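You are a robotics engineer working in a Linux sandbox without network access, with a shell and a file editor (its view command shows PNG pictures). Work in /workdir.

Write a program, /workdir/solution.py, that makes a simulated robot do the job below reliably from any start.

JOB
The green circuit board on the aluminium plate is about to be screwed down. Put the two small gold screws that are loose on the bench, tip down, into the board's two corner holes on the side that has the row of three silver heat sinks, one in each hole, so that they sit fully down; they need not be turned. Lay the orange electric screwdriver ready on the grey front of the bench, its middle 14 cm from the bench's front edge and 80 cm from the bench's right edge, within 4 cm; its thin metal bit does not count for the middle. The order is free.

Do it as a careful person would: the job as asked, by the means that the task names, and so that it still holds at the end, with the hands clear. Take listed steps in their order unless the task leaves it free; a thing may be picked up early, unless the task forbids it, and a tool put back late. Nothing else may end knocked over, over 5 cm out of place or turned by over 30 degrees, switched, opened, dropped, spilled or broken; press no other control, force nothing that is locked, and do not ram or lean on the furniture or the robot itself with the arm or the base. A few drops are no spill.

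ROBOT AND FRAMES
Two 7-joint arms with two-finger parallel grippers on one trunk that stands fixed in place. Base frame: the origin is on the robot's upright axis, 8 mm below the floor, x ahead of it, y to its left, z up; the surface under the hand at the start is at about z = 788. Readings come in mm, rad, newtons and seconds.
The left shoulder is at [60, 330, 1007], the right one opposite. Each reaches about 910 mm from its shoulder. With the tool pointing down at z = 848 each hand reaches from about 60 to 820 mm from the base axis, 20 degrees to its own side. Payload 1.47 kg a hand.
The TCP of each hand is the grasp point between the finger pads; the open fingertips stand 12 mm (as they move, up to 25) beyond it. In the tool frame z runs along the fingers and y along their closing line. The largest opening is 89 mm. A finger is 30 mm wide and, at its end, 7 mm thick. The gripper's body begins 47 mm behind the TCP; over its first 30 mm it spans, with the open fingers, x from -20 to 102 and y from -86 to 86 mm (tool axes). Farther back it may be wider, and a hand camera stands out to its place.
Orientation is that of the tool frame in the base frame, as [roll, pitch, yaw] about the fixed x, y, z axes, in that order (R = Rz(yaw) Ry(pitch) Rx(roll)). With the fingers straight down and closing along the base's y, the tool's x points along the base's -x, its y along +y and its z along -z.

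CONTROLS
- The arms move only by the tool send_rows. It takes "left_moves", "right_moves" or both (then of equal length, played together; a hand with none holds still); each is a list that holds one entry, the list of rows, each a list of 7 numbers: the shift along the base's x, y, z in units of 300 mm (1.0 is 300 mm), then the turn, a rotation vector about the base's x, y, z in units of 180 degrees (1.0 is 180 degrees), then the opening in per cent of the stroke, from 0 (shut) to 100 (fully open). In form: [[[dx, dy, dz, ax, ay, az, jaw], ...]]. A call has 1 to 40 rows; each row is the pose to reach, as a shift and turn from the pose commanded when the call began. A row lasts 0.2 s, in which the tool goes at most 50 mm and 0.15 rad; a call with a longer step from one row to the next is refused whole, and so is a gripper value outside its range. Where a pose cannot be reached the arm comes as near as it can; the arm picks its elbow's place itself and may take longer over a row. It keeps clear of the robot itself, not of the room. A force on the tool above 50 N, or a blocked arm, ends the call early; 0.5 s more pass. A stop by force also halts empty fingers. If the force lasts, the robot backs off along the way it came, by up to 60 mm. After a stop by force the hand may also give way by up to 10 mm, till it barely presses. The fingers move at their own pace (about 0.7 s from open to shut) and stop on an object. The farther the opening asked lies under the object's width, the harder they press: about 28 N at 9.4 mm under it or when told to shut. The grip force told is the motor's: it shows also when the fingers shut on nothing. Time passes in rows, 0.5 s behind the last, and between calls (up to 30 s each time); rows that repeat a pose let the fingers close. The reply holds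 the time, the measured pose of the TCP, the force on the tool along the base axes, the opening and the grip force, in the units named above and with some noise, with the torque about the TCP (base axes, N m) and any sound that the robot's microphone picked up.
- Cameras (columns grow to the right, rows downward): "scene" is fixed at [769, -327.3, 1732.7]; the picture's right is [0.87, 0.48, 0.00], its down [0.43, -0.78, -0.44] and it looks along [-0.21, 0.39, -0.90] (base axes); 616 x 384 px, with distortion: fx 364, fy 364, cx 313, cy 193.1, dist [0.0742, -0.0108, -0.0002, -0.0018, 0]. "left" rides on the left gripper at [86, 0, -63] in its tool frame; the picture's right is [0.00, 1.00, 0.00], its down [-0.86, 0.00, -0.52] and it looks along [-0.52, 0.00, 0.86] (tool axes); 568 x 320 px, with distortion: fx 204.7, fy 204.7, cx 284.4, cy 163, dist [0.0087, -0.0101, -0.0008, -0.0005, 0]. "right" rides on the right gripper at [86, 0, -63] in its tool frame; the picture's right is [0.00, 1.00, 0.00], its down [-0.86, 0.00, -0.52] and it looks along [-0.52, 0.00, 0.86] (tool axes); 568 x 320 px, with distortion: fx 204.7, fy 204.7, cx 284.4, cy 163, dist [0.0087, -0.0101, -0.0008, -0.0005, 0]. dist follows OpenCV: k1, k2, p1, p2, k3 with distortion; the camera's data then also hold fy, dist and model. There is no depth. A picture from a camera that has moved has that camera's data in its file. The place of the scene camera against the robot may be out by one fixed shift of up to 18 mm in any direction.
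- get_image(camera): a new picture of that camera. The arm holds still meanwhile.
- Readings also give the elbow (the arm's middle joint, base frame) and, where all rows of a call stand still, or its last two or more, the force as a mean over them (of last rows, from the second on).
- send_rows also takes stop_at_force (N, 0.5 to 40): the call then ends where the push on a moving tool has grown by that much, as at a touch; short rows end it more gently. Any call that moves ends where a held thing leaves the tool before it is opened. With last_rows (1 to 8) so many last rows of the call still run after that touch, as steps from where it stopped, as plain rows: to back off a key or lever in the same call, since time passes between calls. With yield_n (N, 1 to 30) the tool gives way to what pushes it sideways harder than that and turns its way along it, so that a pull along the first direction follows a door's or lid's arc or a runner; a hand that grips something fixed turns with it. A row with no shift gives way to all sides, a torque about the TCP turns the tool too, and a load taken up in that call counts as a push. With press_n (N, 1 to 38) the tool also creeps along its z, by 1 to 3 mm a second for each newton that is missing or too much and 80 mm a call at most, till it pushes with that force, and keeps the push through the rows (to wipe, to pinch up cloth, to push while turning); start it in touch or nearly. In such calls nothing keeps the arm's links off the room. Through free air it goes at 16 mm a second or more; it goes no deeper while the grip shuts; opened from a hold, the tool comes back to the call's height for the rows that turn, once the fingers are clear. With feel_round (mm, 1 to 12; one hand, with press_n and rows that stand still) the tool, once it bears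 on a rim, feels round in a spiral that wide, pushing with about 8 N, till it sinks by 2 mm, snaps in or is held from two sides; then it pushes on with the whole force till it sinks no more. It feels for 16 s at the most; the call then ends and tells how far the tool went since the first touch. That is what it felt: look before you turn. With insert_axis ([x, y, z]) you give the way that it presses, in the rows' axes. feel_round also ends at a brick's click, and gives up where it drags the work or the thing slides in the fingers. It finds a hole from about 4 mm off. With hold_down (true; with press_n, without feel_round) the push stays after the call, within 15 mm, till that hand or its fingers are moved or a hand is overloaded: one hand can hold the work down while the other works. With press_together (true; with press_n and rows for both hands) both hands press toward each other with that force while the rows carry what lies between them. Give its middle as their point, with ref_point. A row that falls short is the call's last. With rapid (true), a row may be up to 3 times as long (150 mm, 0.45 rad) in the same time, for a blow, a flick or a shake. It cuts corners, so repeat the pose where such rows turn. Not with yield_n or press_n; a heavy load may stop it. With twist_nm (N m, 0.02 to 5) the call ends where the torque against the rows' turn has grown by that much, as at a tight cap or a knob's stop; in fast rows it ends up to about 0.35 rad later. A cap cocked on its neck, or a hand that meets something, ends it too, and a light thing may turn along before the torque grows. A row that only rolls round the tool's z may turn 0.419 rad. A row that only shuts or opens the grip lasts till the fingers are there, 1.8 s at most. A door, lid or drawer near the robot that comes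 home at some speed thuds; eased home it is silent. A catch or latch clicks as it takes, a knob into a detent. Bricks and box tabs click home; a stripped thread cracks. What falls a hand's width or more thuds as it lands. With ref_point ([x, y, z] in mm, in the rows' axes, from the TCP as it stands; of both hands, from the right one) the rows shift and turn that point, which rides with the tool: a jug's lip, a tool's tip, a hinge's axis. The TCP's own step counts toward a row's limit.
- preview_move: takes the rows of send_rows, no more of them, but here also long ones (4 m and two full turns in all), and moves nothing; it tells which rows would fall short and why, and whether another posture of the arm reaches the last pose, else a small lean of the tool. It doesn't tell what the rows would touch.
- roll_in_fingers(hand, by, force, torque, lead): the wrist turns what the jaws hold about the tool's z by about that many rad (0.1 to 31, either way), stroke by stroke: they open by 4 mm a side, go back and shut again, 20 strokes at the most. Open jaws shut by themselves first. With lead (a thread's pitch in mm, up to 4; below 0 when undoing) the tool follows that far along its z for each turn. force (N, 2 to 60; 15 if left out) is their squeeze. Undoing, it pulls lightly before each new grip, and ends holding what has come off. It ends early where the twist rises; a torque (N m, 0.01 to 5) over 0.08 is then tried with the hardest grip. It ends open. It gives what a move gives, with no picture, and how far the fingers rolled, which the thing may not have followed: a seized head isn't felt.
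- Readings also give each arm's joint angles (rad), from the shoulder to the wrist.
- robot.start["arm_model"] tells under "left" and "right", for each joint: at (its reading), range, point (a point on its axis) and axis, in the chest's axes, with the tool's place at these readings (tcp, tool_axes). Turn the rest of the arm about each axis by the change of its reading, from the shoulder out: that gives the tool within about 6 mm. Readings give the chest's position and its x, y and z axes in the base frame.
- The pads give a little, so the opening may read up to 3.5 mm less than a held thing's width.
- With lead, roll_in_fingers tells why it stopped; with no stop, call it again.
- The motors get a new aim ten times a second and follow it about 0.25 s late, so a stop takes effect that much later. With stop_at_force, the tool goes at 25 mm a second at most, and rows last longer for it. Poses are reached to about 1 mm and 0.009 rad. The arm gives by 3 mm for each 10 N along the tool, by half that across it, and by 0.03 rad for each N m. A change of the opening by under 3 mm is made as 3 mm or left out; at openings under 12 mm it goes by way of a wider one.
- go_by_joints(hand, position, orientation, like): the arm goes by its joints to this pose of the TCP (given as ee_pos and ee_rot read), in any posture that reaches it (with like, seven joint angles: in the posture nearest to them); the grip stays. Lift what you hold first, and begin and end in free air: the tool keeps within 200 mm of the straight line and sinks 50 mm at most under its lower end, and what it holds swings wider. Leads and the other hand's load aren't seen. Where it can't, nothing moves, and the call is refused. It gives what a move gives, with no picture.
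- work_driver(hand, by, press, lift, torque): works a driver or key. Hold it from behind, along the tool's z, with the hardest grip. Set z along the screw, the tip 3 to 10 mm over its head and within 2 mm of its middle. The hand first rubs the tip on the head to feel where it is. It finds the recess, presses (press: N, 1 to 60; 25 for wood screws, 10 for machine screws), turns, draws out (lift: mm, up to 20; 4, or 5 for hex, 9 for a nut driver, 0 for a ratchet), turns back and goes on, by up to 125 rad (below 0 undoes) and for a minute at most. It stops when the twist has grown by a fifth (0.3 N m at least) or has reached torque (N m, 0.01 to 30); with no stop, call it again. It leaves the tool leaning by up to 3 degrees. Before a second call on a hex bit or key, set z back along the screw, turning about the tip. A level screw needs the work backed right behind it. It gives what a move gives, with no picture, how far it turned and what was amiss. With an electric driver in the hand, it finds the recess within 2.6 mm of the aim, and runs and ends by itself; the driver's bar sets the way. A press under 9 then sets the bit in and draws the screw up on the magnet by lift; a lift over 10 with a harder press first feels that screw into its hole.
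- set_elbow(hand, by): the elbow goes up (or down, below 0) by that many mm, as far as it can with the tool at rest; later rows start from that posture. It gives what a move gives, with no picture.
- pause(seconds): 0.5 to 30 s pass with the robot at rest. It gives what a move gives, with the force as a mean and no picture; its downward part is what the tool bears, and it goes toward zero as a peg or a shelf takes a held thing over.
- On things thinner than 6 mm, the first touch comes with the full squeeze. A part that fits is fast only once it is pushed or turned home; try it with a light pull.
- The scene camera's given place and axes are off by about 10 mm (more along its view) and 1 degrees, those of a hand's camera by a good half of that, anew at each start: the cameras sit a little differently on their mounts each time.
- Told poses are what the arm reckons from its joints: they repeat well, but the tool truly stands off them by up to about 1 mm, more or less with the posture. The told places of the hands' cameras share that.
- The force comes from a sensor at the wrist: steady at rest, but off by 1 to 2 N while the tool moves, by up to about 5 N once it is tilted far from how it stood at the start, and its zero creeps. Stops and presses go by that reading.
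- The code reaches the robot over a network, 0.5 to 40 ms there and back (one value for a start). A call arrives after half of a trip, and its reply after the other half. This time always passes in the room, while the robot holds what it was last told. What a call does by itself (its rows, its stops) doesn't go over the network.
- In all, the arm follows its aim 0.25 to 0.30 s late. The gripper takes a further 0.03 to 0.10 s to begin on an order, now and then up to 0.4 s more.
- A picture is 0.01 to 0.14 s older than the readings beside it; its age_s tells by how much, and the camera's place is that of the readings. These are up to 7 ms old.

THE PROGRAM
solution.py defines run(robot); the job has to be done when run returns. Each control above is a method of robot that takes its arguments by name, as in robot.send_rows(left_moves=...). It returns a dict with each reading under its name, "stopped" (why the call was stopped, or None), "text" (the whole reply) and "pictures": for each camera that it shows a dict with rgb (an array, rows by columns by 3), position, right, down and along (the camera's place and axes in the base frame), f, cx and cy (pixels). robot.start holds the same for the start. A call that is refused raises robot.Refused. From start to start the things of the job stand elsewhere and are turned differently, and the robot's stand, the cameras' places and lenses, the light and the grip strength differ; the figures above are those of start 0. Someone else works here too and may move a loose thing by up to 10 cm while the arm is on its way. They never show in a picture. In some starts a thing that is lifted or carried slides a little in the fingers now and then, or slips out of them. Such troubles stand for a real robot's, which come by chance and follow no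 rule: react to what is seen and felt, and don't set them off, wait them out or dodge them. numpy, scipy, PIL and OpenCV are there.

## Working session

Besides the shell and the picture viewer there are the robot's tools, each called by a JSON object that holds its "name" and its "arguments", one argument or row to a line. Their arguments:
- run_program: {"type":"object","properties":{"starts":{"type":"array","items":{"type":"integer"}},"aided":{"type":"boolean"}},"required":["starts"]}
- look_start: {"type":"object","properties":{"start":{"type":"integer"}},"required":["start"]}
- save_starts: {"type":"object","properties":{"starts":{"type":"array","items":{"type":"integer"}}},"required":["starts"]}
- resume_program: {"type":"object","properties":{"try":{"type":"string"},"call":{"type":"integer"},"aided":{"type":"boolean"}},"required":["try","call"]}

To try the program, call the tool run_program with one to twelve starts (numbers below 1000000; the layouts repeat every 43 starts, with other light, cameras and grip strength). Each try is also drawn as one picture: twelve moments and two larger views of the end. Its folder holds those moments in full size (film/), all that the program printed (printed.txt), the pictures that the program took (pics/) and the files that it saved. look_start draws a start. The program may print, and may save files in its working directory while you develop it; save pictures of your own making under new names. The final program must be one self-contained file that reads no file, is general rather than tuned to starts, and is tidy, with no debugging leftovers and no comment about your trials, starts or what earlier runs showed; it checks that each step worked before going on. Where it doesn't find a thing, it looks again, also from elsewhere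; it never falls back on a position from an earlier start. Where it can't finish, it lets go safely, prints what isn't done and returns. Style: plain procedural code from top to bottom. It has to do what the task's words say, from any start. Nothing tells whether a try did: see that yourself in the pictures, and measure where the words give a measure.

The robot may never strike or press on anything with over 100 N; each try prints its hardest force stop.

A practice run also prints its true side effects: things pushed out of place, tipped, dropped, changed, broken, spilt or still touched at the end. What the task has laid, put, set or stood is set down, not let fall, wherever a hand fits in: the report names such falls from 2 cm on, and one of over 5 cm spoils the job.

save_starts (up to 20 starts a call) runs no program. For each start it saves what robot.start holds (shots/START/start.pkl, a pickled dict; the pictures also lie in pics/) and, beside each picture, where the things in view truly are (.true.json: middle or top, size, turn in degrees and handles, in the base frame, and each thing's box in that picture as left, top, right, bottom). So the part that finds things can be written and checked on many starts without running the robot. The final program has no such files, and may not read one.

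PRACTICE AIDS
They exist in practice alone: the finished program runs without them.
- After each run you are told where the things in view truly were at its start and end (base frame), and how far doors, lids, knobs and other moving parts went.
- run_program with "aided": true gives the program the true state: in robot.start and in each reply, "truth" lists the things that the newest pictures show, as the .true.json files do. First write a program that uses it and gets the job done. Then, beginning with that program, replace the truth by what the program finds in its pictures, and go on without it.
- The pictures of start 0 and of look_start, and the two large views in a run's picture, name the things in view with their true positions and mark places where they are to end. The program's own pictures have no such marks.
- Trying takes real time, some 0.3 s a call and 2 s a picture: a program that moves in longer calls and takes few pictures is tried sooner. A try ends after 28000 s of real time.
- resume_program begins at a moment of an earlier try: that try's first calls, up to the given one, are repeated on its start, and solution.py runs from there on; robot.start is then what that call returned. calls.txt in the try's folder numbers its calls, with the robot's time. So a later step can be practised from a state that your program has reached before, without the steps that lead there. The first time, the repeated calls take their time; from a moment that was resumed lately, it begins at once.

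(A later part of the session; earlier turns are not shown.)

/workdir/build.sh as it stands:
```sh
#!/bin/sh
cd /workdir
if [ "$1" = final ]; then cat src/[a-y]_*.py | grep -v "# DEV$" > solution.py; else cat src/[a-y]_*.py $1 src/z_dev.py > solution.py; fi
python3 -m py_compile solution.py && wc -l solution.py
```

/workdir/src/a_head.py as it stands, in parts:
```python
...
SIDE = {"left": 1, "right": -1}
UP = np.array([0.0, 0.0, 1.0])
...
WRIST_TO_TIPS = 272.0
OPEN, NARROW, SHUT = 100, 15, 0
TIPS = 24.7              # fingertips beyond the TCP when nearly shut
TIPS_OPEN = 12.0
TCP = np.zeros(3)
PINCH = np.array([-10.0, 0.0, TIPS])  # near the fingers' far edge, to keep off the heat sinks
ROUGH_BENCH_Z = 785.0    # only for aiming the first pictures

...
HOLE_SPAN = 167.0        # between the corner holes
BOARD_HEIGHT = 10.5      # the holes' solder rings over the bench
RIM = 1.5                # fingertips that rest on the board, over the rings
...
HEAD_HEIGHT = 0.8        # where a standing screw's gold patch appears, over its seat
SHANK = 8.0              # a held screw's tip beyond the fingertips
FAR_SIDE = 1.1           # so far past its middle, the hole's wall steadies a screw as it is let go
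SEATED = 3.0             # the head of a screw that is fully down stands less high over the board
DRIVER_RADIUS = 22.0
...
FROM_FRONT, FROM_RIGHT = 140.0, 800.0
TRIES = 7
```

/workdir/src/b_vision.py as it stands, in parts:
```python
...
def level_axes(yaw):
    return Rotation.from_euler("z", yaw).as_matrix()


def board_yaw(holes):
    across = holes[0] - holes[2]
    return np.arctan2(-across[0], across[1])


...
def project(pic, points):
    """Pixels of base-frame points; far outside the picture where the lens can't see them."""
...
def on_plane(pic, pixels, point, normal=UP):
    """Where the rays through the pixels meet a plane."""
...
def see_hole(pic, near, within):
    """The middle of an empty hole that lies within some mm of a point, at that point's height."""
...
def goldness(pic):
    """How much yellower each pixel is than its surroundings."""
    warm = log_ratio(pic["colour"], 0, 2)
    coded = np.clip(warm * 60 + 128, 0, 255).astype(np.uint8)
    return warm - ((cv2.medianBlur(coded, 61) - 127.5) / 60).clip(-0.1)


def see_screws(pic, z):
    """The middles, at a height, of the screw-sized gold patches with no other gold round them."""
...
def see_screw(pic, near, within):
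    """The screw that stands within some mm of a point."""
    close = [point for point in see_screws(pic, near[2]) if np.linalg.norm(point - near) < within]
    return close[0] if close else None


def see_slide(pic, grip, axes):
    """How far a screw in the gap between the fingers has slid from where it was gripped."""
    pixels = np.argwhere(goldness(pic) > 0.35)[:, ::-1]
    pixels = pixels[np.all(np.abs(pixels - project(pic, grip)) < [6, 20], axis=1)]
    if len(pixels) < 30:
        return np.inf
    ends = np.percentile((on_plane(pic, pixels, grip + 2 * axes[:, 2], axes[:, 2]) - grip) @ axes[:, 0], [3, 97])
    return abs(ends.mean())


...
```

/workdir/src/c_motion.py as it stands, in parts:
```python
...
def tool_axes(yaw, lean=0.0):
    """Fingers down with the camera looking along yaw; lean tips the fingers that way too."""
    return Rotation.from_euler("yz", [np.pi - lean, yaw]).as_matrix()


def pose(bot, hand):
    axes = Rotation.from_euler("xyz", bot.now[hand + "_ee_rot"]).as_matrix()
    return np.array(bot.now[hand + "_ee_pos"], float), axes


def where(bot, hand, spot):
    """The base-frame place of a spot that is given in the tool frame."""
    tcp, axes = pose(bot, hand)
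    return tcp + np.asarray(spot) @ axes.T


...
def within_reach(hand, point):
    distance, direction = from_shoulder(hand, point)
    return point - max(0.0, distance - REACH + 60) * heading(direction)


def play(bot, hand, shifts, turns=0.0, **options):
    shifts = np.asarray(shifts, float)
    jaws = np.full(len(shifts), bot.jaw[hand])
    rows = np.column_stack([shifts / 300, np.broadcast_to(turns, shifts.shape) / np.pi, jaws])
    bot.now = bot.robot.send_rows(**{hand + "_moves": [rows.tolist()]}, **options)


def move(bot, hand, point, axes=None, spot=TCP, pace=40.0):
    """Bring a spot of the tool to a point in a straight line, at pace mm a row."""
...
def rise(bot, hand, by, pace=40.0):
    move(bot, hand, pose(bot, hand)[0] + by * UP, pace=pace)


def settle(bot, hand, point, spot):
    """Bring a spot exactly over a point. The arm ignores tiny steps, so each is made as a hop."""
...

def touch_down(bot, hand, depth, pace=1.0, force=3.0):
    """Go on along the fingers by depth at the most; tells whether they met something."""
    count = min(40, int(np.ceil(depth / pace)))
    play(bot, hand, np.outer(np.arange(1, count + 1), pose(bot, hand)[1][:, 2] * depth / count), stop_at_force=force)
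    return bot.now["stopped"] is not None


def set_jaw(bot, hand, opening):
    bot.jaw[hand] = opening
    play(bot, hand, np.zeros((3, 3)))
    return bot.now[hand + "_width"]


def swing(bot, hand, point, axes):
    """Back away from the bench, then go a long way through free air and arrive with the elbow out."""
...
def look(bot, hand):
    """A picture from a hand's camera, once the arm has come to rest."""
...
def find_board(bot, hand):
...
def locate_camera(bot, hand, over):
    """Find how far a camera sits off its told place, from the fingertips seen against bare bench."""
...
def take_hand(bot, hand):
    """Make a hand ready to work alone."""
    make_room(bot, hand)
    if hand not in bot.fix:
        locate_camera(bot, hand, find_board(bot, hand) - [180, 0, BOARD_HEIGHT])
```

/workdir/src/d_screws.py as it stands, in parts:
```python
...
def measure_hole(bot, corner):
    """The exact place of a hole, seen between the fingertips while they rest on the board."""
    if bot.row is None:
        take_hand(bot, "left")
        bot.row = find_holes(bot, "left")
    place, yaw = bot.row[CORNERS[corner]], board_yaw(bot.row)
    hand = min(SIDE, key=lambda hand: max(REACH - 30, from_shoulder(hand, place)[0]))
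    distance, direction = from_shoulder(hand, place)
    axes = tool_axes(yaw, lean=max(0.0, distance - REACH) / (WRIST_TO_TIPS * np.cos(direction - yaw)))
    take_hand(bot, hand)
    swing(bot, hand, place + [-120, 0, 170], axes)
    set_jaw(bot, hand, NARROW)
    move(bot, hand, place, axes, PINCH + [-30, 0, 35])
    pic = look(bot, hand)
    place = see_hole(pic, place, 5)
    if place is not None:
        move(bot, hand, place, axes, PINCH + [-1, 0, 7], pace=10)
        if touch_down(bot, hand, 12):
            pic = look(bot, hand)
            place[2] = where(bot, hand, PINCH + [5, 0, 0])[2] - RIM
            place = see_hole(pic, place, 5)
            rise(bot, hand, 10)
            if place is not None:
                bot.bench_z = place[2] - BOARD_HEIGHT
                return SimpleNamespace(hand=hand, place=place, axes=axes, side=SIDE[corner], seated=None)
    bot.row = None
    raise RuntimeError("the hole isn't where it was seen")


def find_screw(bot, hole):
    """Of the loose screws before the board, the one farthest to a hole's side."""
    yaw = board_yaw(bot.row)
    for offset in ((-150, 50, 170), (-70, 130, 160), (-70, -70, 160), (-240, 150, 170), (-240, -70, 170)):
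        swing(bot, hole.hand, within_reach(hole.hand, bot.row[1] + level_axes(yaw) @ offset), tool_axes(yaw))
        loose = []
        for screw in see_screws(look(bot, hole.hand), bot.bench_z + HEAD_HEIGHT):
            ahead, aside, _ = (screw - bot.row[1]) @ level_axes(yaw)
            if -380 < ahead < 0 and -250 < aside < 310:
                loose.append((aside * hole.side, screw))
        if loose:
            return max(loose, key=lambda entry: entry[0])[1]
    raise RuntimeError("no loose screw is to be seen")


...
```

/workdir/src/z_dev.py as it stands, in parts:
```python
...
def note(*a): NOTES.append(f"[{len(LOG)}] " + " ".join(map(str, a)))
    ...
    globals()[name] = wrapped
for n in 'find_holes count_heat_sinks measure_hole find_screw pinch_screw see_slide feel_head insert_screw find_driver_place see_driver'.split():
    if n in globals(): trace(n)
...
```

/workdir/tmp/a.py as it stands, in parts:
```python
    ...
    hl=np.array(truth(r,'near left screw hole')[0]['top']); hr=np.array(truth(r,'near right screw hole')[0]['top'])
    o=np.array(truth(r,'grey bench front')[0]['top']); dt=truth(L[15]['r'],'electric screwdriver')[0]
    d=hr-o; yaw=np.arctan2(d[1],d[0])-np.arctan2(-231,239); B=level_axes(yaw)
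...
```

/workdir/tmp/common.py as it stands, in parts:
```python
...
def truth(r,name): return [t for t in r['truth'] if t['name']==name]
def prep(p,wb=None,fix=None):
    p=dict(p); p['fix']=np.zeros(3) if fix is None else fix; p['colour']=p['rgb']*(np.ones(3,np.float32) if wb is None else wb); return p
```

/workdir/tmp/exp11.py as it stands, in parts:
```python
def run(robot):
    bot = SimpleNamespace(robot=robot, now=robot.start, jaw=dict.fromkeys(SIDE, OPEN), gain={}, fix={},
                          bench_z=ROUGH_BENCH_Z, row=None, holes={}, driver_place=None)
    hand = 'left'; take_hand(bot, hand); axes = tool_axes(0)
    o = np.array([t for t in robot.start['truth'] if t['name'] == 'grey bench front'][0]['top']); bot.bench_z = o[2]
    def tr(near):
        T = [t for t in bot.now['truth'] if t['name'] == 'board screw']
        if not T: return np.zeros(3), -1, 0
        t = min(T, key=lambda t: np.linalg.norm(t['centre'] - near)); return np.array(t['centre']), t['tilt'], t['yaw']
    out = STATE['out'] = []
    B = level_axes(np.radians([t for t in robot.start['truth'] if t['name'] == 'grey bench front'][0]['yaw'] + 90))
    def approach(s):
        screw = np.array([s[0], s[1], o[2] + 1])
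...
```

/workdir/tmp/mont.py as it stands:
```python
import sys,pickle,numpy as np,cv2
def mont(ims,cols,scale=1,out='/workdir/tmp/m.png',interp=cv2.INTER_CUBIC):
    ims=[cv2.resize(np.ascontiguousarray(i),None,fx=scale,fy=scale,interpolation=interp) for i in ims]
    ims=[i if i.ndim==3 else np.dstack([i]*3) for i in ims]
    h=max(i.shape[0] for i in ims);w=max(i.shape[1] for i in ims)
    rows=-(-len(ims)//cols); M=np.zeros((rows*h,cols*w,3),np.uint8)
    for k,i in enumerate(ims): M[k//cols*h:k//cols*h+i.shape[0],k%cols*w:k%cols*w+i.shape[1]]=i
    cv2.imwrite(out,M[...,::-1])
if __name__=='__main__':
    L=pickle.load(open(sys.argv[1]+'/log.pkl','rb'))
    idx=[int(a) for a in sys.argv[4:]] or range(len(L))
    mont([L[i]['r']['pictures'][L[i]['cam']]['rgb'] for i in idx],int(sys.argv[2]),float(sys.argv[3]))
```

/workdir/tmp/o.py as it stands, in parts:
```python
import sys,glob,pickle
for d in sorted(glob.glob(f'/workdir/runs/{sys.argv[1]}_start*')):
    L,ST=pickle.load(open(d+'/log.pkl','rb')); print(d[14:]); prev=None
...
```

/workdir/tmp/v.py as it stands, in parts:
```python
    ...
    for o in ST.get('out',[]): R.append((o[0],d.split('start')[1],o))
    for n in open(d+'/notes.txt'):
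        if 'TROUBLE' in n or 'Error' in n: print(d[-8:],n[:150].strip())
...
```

```bash
cd /workdir && python3 - <<'E'
s=open('src/d_screws.py').read()
a=s.index('def find_screw')
s=s[:a]+'''def from_row(bot, point):
    """How far a point lies beyond the row of holes, and to the left of its middle."""
    return ((point - bot.row[1]) @ level_axes(board_yaw(bot.row)))[:2]


def choose_screw(bot, hole, pic):
    """Of the loose screws in a picture, the one at a hole, else the one farthest to its side."""
    loose = []
    for screw in see_screws(pic, hole.place[2] + RIM + HEAD_HEIGHT):
        ahead, aside = from_row(bot, screw)
        if np.hypot(ahead, aside + hole.side * HOLE_SPAN / 2) < 15:
            continue  # it belongs to the other corner
        if ahead < -11 or abs(aside) > HOLE_SPAN / 2 + 8:
            ground = bot.bench_z + (PLATE_HEIGHT if ahead > -45 else 0)
            screw = on_plane(pic, project(pic, screw), (ground + HEAD_HEIGHT) * UP)
            ahead, aside = from_row(bot, screw)
        if -380 < ahead < 11 and -250 < aside < 310:
            loose.append((np.linalg.norm(screw - hole.place) < 15, aside * hole.side, screw))
    return max(loose, key=lambda entry: entry[:2])[2] if loose else None


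def find_screw(bot, hole):
    hand, yaw = hole.hand, board_yaw(bot.row)
    for ahead, aside in ((-150, 50), (-70, 130), (-70, -70), (-240, 150), (-240, -70)):
        over = bot.row[1] + level_axes(yaw) @ [ahead, aside, 170]
        swing(bot, hand, within_reach(hand, over), tool_axes(yaw))
        screw = choose_screw(bot, hole, look(bot, hand))
        if screw is not None:
            return screw
    raise RuntimeError("no loose screw is to be seen")


def follow_screw(pic, screw, within):
    screw = see_screw(pic, screw, within)
    if screw is None:
        raise RuntimeError("the screw isn't where it was seen")
    return screw


def topple_screw(bot, hand, screw, axes):
    """Push over a screw that isn't tip down, so that it comes to rest under its washer."""
    move(bot, hand, screw + 15 * UP, axes, PINCH + [5, 0, 0])
    touch_down(bot, hand, 20)
    rise(bot, hand, 2)
    inward = -np.sign(from_row(bot, screw)[1]) * axes[:, 1]
    play(bot, hand, np.outer(np.linspace(0.5, 12, 24), inward), stop_at_force=4)


def pinch_screw(bot, hand, screw, axes, spot):
    """Pinch a screw by its washer, with the fingertips on the ground. Gives the grip's spot."""
    move(bot, hand, screw + 65 * UP, axes, spot)
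    screw = follow_screw(look(bot, hand), screw, 20)
    move(bot, hand, screw + 15 * UP, axes, spot, pace=20)
    pic = look(bot, hand)
    screw = follow_screw(pic, screw, 8)
    if see_shank(pic, screw):
        topple_screw(bot, hand, screw, axes)
        raise RuntimeError("the screw isn't tip down")
    for height in [15] + [3.5] * 5:
        move(bot, hand, screw + height * UP, axes, spot, pace=5)
        settle(bot, hand, screw + height * UP, spot)
        if not touch_down(bot, hand, height + 6, 0.7) or where(bot, hand, spot)[2] > screw[2] + 5:
            raise RuntimeError("the fingers found no ground beside the screw")
        screw[2] = where(bot, hand, spot)[2] + HEAD_HEIGHT
        screw = follow_screw(look(bot, hand), screw, 6)
        tcp, now = pose(bot, hand)
        x, y, _ = (screw - tcp) @ now
        if abs(x - spot[0]) < 1.2 and abs(y) < 0.35:
            break
    set_jaw(bot, hand, SHUT)
    rise(bot, hand, 12, pace=3)
    if not 6 < bot.now[hand + "_width"] < 8:
        raise RuntimeError("the fingers got no hold of the screw")
    return np.array([x, 0, TIPS])


def fetch_screw(bot, hole, screw):
    """Bring a loose screw before a hole. Gives the grip's spot."""
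    hand, upright = hole.hand, tool_axes(board_yaw(bot.row))
    if from_row(bot, screw)[0] < -20:
        grip = pinch_screw(bot, hand, screw, upright, PINCH)
    else:
        grip = pinch_screw(bot, hand, screw, hole.axes, EDGE_PINCH)
    rise(bot, hand, 28)
    move(bot, hand, hole.place, upright, grip + [-110, 0, 30], pace=20)
    if see_slide(look(bot, hand), where(bot, hand, grip), upright) > 2:
        raise RuntimeError("the screw slid in the fingers")
    return grip


def stand_screw(bot, hole, grip):
    """Lower the screw till its washer rests on the hole's inner rim, with the fingers on the board."""
    hand, rim = hole.hand, hole.place + ON_RIM * hole.inward
    move(bot, hand, rim, hole.axes, grip + [-15, 0, SHANK + 14], pace=20)
    move(bot, hand, rim, hole.axes, grip + [0, 0, SHANK + 4], pace=5)
    for height in [SHANK + 2] + [RIM + 3] * 7:
        settle(bot, hand, rim, grip + [0, 0, height])
        touched = touch_down(bot, hand, height + 3, 0.7)
        miss = where(bot, hand, grip) - rim - RIM * UP
        if np.abs(miss[:2]).max() < 0.35:
            break
    if bot.now[hand + "_width"] < 6:
        raise RuntimeError("the screw slipped out of the fingers")
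    if not touched or np.abs(miss).max() > 2.5:
        rise(bot, hand, 20, pace=5)
        move(bot, hand, hole.place, hole.axes, grip + [-110, 0, 25], pace=20)
        raise RuntimeError("the screw didn't come down on the board")


def seat_screw(bot, hole):
    """Let go, and guide the screw down under fingers too close together to let it jump out."""
    hand = hole.hand
    washer = bot.now[hand + "_width"]
    set_jaw(bot, hand, NARROW)
    move(bot, hand, hole.place + ON_RIM * hole.inward + (RIM + 7) * UP, hole.axes, PINCH, pace=3)
    for _ in range(30):
        if 0.15 < washer - set_jaw(bot, hand, FORK) < 0.9:
            break
        set_jaw(bot, hand, NARROW)
    else:
        raise RuntimeError("the fingers don't stop at the gap that guides the screw")
    glide(bot, hand, hole.place + ON_RIM * hole.inward + (RIM + FORK_HEIGHT) * UP, 0.5)
    glide(bot, hand, hole.place - 0.5 * hole.inward + (RIM + FORK_HEIGHT) * UP, 0.2, force=6)
    glide(bot, hand, hole.place + (RIM - 1) * UP, 0.5)
    set_jaw(bot, hand, NARROW)
    rise(bot, hand, 12, pace=3)


def feel_head(bot, hole):
    """How high the screw's head stands over the board, under a light press of the shut fingers."""
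    set_jaw(bot, hole.hand, SHUT)
    move(bot, hole.hand, hole.place, hole.axes, PINCH + [0, 0, RIM + 8], pace=3)
    touch_down(bot, hole.hand, 10, 0.5, force=4)
    height = where(bot, hole.hand, PINCH)[2] - hole.place[2] - RIM
    rise(bot, hole.hand, 10, pace=3)
    set_jaw(bot, hole.hand, NARROW)
    return height


def tend_hole(bot, corner):
    """True where a screw is seen and felt to be fully down in a corner hole; else puts one in."""
    if corner not in bot.holes:
        bot.holes[corner] = measure_hole(bot, corner)
    hole = bot.holes[corner]
    hand = hole.hand
    if np.linalg.norm(where(bot, hand, PINCH) - hole.place - 12 * UP) > 6:
        take_hand(bot, hand)
        swing(bot, hand, hole.place + [-120, 0, 170], hole.axes)
        set_jaw(bot, hand, NARROW)
        move(bot, hand, hole.place, hole.axes, PINCH + [-30, 0, 35])
    move(bot, hand, hole.place, hole.axes, PINCH + [0, 0, 14], pace=20)
    pic = look(bot, hand)
    screw = see_screw(pic, hole.place, 4)
    if screw is not None:
        if hole.seated is not None and np.linalg.norm(screw - hole.seated) < 1:
            return True
        if feel_head(bot, hole) < SEATED:
            hole.seated = screw
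            return False
    screw = choose_screw(bot, hole, pic)
    if screw is None:
        if see_hole(pic, hole.place, 3) is None:
            del bot.holes[corner]
            raise RuntimeError("neither the hole nor a screw is where the hole was")
        screw = find_screw(bot, hole)
    stand_screw(bot, hole, fetch_screw(bot, hole, screw))
    seat_screw(bot, hole)
    return False
'''
s=s.replace("""                return SimpleNamespace(hand=hand, place=place, axes=axes, side=SIDE[corner], seated=None)""",
"""                return SimpleNamespace(hand=hand, place=place, axes=axes, seated=None,
                                       side=SIDE[corner], inward=-SIDE[corner] * axes[:, 1])""")
open('src/d_screws.py','w').write(s)

s=open('src/c_motion.py').read()
a=s.index('def touch_down'); b=s.index('def set_jaw')
s=s[:a]+'''def creep(bot, hand, shift, pace, force):
    """Shift the tool slowly and stop at a force; tells whether it met something."""
    count = min(40, int(np.ceil(np.linalg.norm(shift) / pace)))
    play(bot, hand, np.outer(np.arange(1, count + 1) / count, shift), stop_at_force=force)
    return bot.now["stopped"] is not None


def touch_down(bot, hand, depth, pace=1.0, force=3.0):
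    return creep(bot, hand, depth * pose(bot, hand)[1][:, 2], pace, force)


'''+s[b:]
s=s.replace("locate_camera(bot, hand, find_board(bot, hand) - [180, 0, BOARD_HEIGHT])","locate_camera(bot, hand, within_reach(hand, find_board(bot, hand) - [180, 0, BOARD_HEIGHT]))")
open('src/c_motion.py','w').write(s)

s=open('src/d_screws.py').read()
a=s.index("    glide(bot, hand, hole.place + ON_RIM"); b=s.index("    set_jaw(bot, hand, NARROW)\n    rise(bot, hand, 12, pace=3)\n\n\ndef feel")
s=s[:a]+'''    down, across, home = (ON_RIM, FORK_HEIGHT, 2), (-0.5, FORK_HEIGHT, 6), (0, -1, 2)
    for inward, height, force in (down, across, home):
        point = hole.place + inward * hole.inward + (RIM + height) * UP
        creep(bot, hand, point - where(bot, hand, PINCH), 0.3, force)
'''+s[b:]
s=s.replace("""    inward = -np.sign(from_row(bot, screw)[1]) * axes[:, 1]
    play(bot, hand, np.outer(np.linspace(0.5, 12, 24), inward), stop_at_force=4)
""","""    creep(bot, hand, -12 * np.sign(from_row(bot, screw)[1]) * axes[:, 1], 0.5, 4)
""")
open('src/d_screws.py','w').write(s)

s=open('src/b_vision.py').read()
s=s.replace('''def see_slide(''','''def see_shank(pic, screw):
    """Whether a screw shows its shank. One that stands tip down shows only its round head."""
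    pixels = np.argwhere(goldness(pic) > 0.3)[:, ::-1]
    pixels = pixels[np.linalg.norm(pixels - project(pic, screw), axis=1) < 18]
    short, long = np.sqrt(np.linalg.eigvalsh(np.cov(pixels.T)))
    note("shank", round(long / short, 2))  # DEV
    return long > 1.35 * short


def see_slide(''')
open('src/b_vision.py','w').write(s)

s=open('src/a_head.py').read()
s=s.replace("OPEN, NARROW, SHUT = 100, 15, 0\n","OPEN, NARROW, SHUT = 100, 15, 0\nFORK = 7.5               # leaves a gap a little under the width of a screw's washer\n")
s=s.replace("ROUGH_BENCH_Z =","EDGE_PINCH = np.array([-13.5, 0.0, TIPS])  # for a screw on or against the board\nROUGH_BENCH_Z =")
s=s.replace("FAR_SIDE = 1.1           # so far past its middle, the hole's wall steadies a screw as it is let go\n","ON_RIM = 3.3             # so far off the hole's middle, the rim carries a screw's washer\nFORK_HEIGHT = 2.1        # fingertips that guide a screw's head, over the board\n")
s=s.replace("BOARD_HEIGHT = 10.5","PLATE_HEIGHT = 2.0       # the aluminium plate over the bench\nBOARD_HEIGHT = 10.5")
s=s.replace("TRIES = 7","\nTRIES = 10               # rounds of looking and acting for each part of the job")
open('src/a_head.py','w').write(s)
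s=open('src/z_dev.py').read()
s=s.replace("feel_head insert_screw","feel_head choose_screw seat_screw")
open('src/z_dev.py','w').write(s)
E
./build.sh; cat tmp/common.py
```

```text
841 solution.py
import sys,glob,json; sys.path.insert(0,'/workdir/tmp')
from mont import *
for f in sorted(glob.glob('/workdir/src/[a-y]_*.py')): exec(compile(open(f).read(),f,'exec'))
np.set_printoptions(precision=3,suppress=True,linewidth=200)
def truth(r,name): return [t for t in r['truth'] if t['name']==name]
def prep(p,wb=None,fix=None):
    p=dict(p); p['fix']=np.zeros(3) if fix is None else fix; p['colour']=p['rgb']*(np.ones(3,np.float32) if wb is None else wb); return p
```

```bash
cd /workdir && cat > tmp/chk.py <<'E'
exec(open('/workdir/tmp/common.py').read())
R=[]
def note(*a): R.append(a[1])
res={};fp=[];n=0;miss=0
for d in sorted(glob.glob('/workdir/runs/0[12]?_start*')):
    if int(d[14:17]) not in (16,18,20,22,24,25,26): continue
    L,ST=pickle.load(open(d+'/log.pkl','rb'))
    for i,l in enumerate(L):
        if l['name']!='get_image' or l['cam'] not in ST.get('fix',{}): continue
        h=l['cam']; pic=prep(l['r']['pictures'][h],ST['gain'][h],ST['fix'][h])
        P=np.array(l['last'][h+'_ee_pos'])
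        if 'follow_screw' in l['st'] or l['st'].endswith('tend_hole>look') or l['st'].endswith('trial>look'):
            T=[t for t in truth(l['r'],'board screw') if np.linalg.norm((t['centre']-P)[:2])<20 and 34<P[2]-t['centre'][2]<46]
            if T and l['last'][h+'_width']>10:
                s=see_screw(pic,np.array(T[0]['centre'])+[0,0,2 if T[0]['tilt']<20 else -2],8)
                if s is None: print('unseen',d[14:],i,T[0]['tilt']); continue
                see_shank(pic,s); res.setdefault((round(T[0]['tilt']/20)*20,'follow' in l['st']),[]).append(R[-1])
        if ('find_screw>look' in l['st'] or l['st'].endswith('tend_hole>look')) and 'measure_hole' in ST:
            bot=SimpleNamespace(row=ST['find_holes'][0][2]); hole=[m[2] for m in ST['measure_hole'] if m[0]<=i][-1]; bot.bench_z=hole.place[2]-BOARD_HEIGHT
            T=truth(l['r'],'board screw'); n+=1
            for s in see_screws(pic,hole.place[2]+2.3):
                a,b=from_row(bot,s)
                if -380<a<11 and -250<b<310 and not any(np.linalg.norm(project(pic,s)-project(pic,t['centre']))<12 for t in T): fp.append((d[14:],i,round(a),round(b)))
for k in sorted(res): print(k,len(res[k]),np.percentile(res[k],[0,10,50,90,100]))
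print(n,len(fp),fp[:40])
E
python3 tmp/chk.py
```

```text
(0, False) 115 [1.01  1.03  1.07  1.146 2.32 ]
(0, True) 131 [1.   1.05 1.09 1.16 1.2 ]
(20, False) 3 [1.05  1.058 1.09  1.13  1.14 ]
(20, True) 2 [1.04  1.055 1.115 1.175 1.19 ]
(40, False) 1 [1.82 1.82 1.82 1.82 1.82]
(80, False) 1 [2.32 2.32 2.32 2.32 2.32]
(80, True) 11 [1.68 1.69 1.8  2.02 2.47]
(180, True) 6 [1.71 1.76 1.92 2.01 2.02]
401 33 [('016_start12', 158, 5, -83), ('016_start12', 161, 6, -83), ('016_start12', 164, 4, -84), ('016_start12', 167, 5, -82), ('016_start12', 170, 5, -82), ('016_start14', 218, -46, -84), ('016_start14', 247, -47, -83), ('016_start14', 275, -47, -83), ('018_start43', 237, -7, 82), ('018_start43', 260, -6, 82), ('018_start43', 283, -7, 82), ('018_start43', 306, -8, 81), ('018_start43', 329, -6, 81), ('018_start43', 352, -6, 82), ('018_start43', 375, -6, 82), ('018_start43', 488, -7, 82), ('018_start43', 511, -6, 81), ('018_start43', 534, -6, 81), ('018_start43', 557, -5, 82), ('018_start43', 580, -6, 82), ('018_start43', 603, -6, 81), ('018_start43', 626, -6, 82), ('018_start47', 182, -2, 87), ('018_start55', 191, -111, -83), ('018_start55', 191, -6, 77), ('018_start55', 196, -117, -82), ('018_start55', 334, -110, -83), ('018_start55', 334, -6, 77), ('018_start55', 339, -117, -82), ('018_start55', 413, -3, 84), ('018_start55', 422, -109, -83), ('018_start55', 422, -6, 77), ('018_start55', 427, -117, -82)]
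```

```bash
cd /workdir && sed -i 's/long > 1.35 \* short/long > 1.45 * short/' src/b_vision.py && sed -i "s/^                see_shank(pic,s); res.*/&\n                if R[-1]>1.22 and T[0]['tilt']<10: print('out',d[14:],i,R[-1])/" tmp/chk.py && python3 tmp/chk.py | grep out; ./build.sh; cat > tmp/sum.py <<'E'
exec(open('/workdir/tmp/common.py').read())
np.set_printoptions(precision=1)
for d in sorted(glob.glob(f'/workdir/runs/{sys.argv[1]}_start*'),key=lambda d:int(d.split('start')[1])):
    L,ST=pickle.load(open(d+'/log.pkl','rb')); N=open(d+'/notes.txt').read().split('\n')
    T=[t for l in L if l['name']=='get_image' for t in l['r'].get('truth',[])]
    out=f"{d.split('start')[1]}: t={L[-1]['last']['time']:.0f}"
    if T:
        last=lambda n:[t for t in T if t['name']==n][-1]
        o=np.array(last('grey bench front')['top']); H=[np.array(last(f'near {c} screw hole')['top']) for c in('left','right')]
        q=H[1]-o; B=level_axes(np.arctan2(q[1],q[0])-np.arctan2(-231,239))
        for h in H:
            s=[t for t in T if t['name']=='board screw' and np.linalg.norm(t['centre']-h)<40]
            out+=f" {(s[-1]['centre']-h).astype(int)}t{s[-1]['tilt']}" if s else ' none'
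        dr=last('electric screwdriver'); out+=f" drv {((dr['centre']-o)@B-[0,-280,22]).round().astype(int)}t{dr['tilt']}"
        if 'find_driver_place' in ST: out+=f" goal {((ST['find_driver_place'][0][2][0]-o)@B-[0,-280,22]).round().astype(int)[:2]}"
    out+=f" slide {[round(float(r[2]),1) for r in ST.get('see_slide',[])]} feel {[round(float(r[2]),1) for r in ST.get('feel_head',[])]} seats {len(ST.get('seat_screw',[]))}"
    print(' '.join(out.split()).replace('[ ','[').replace(', ',','))
    for n in N:
        if 'TROUBLE' in n or 'Error' in n: print('    ',n[:170])
E
```

```text
out 018_start53 181 1.25
out 020_start2 91 1.33
out 022_start52 160 2.32
841 solution.py
```

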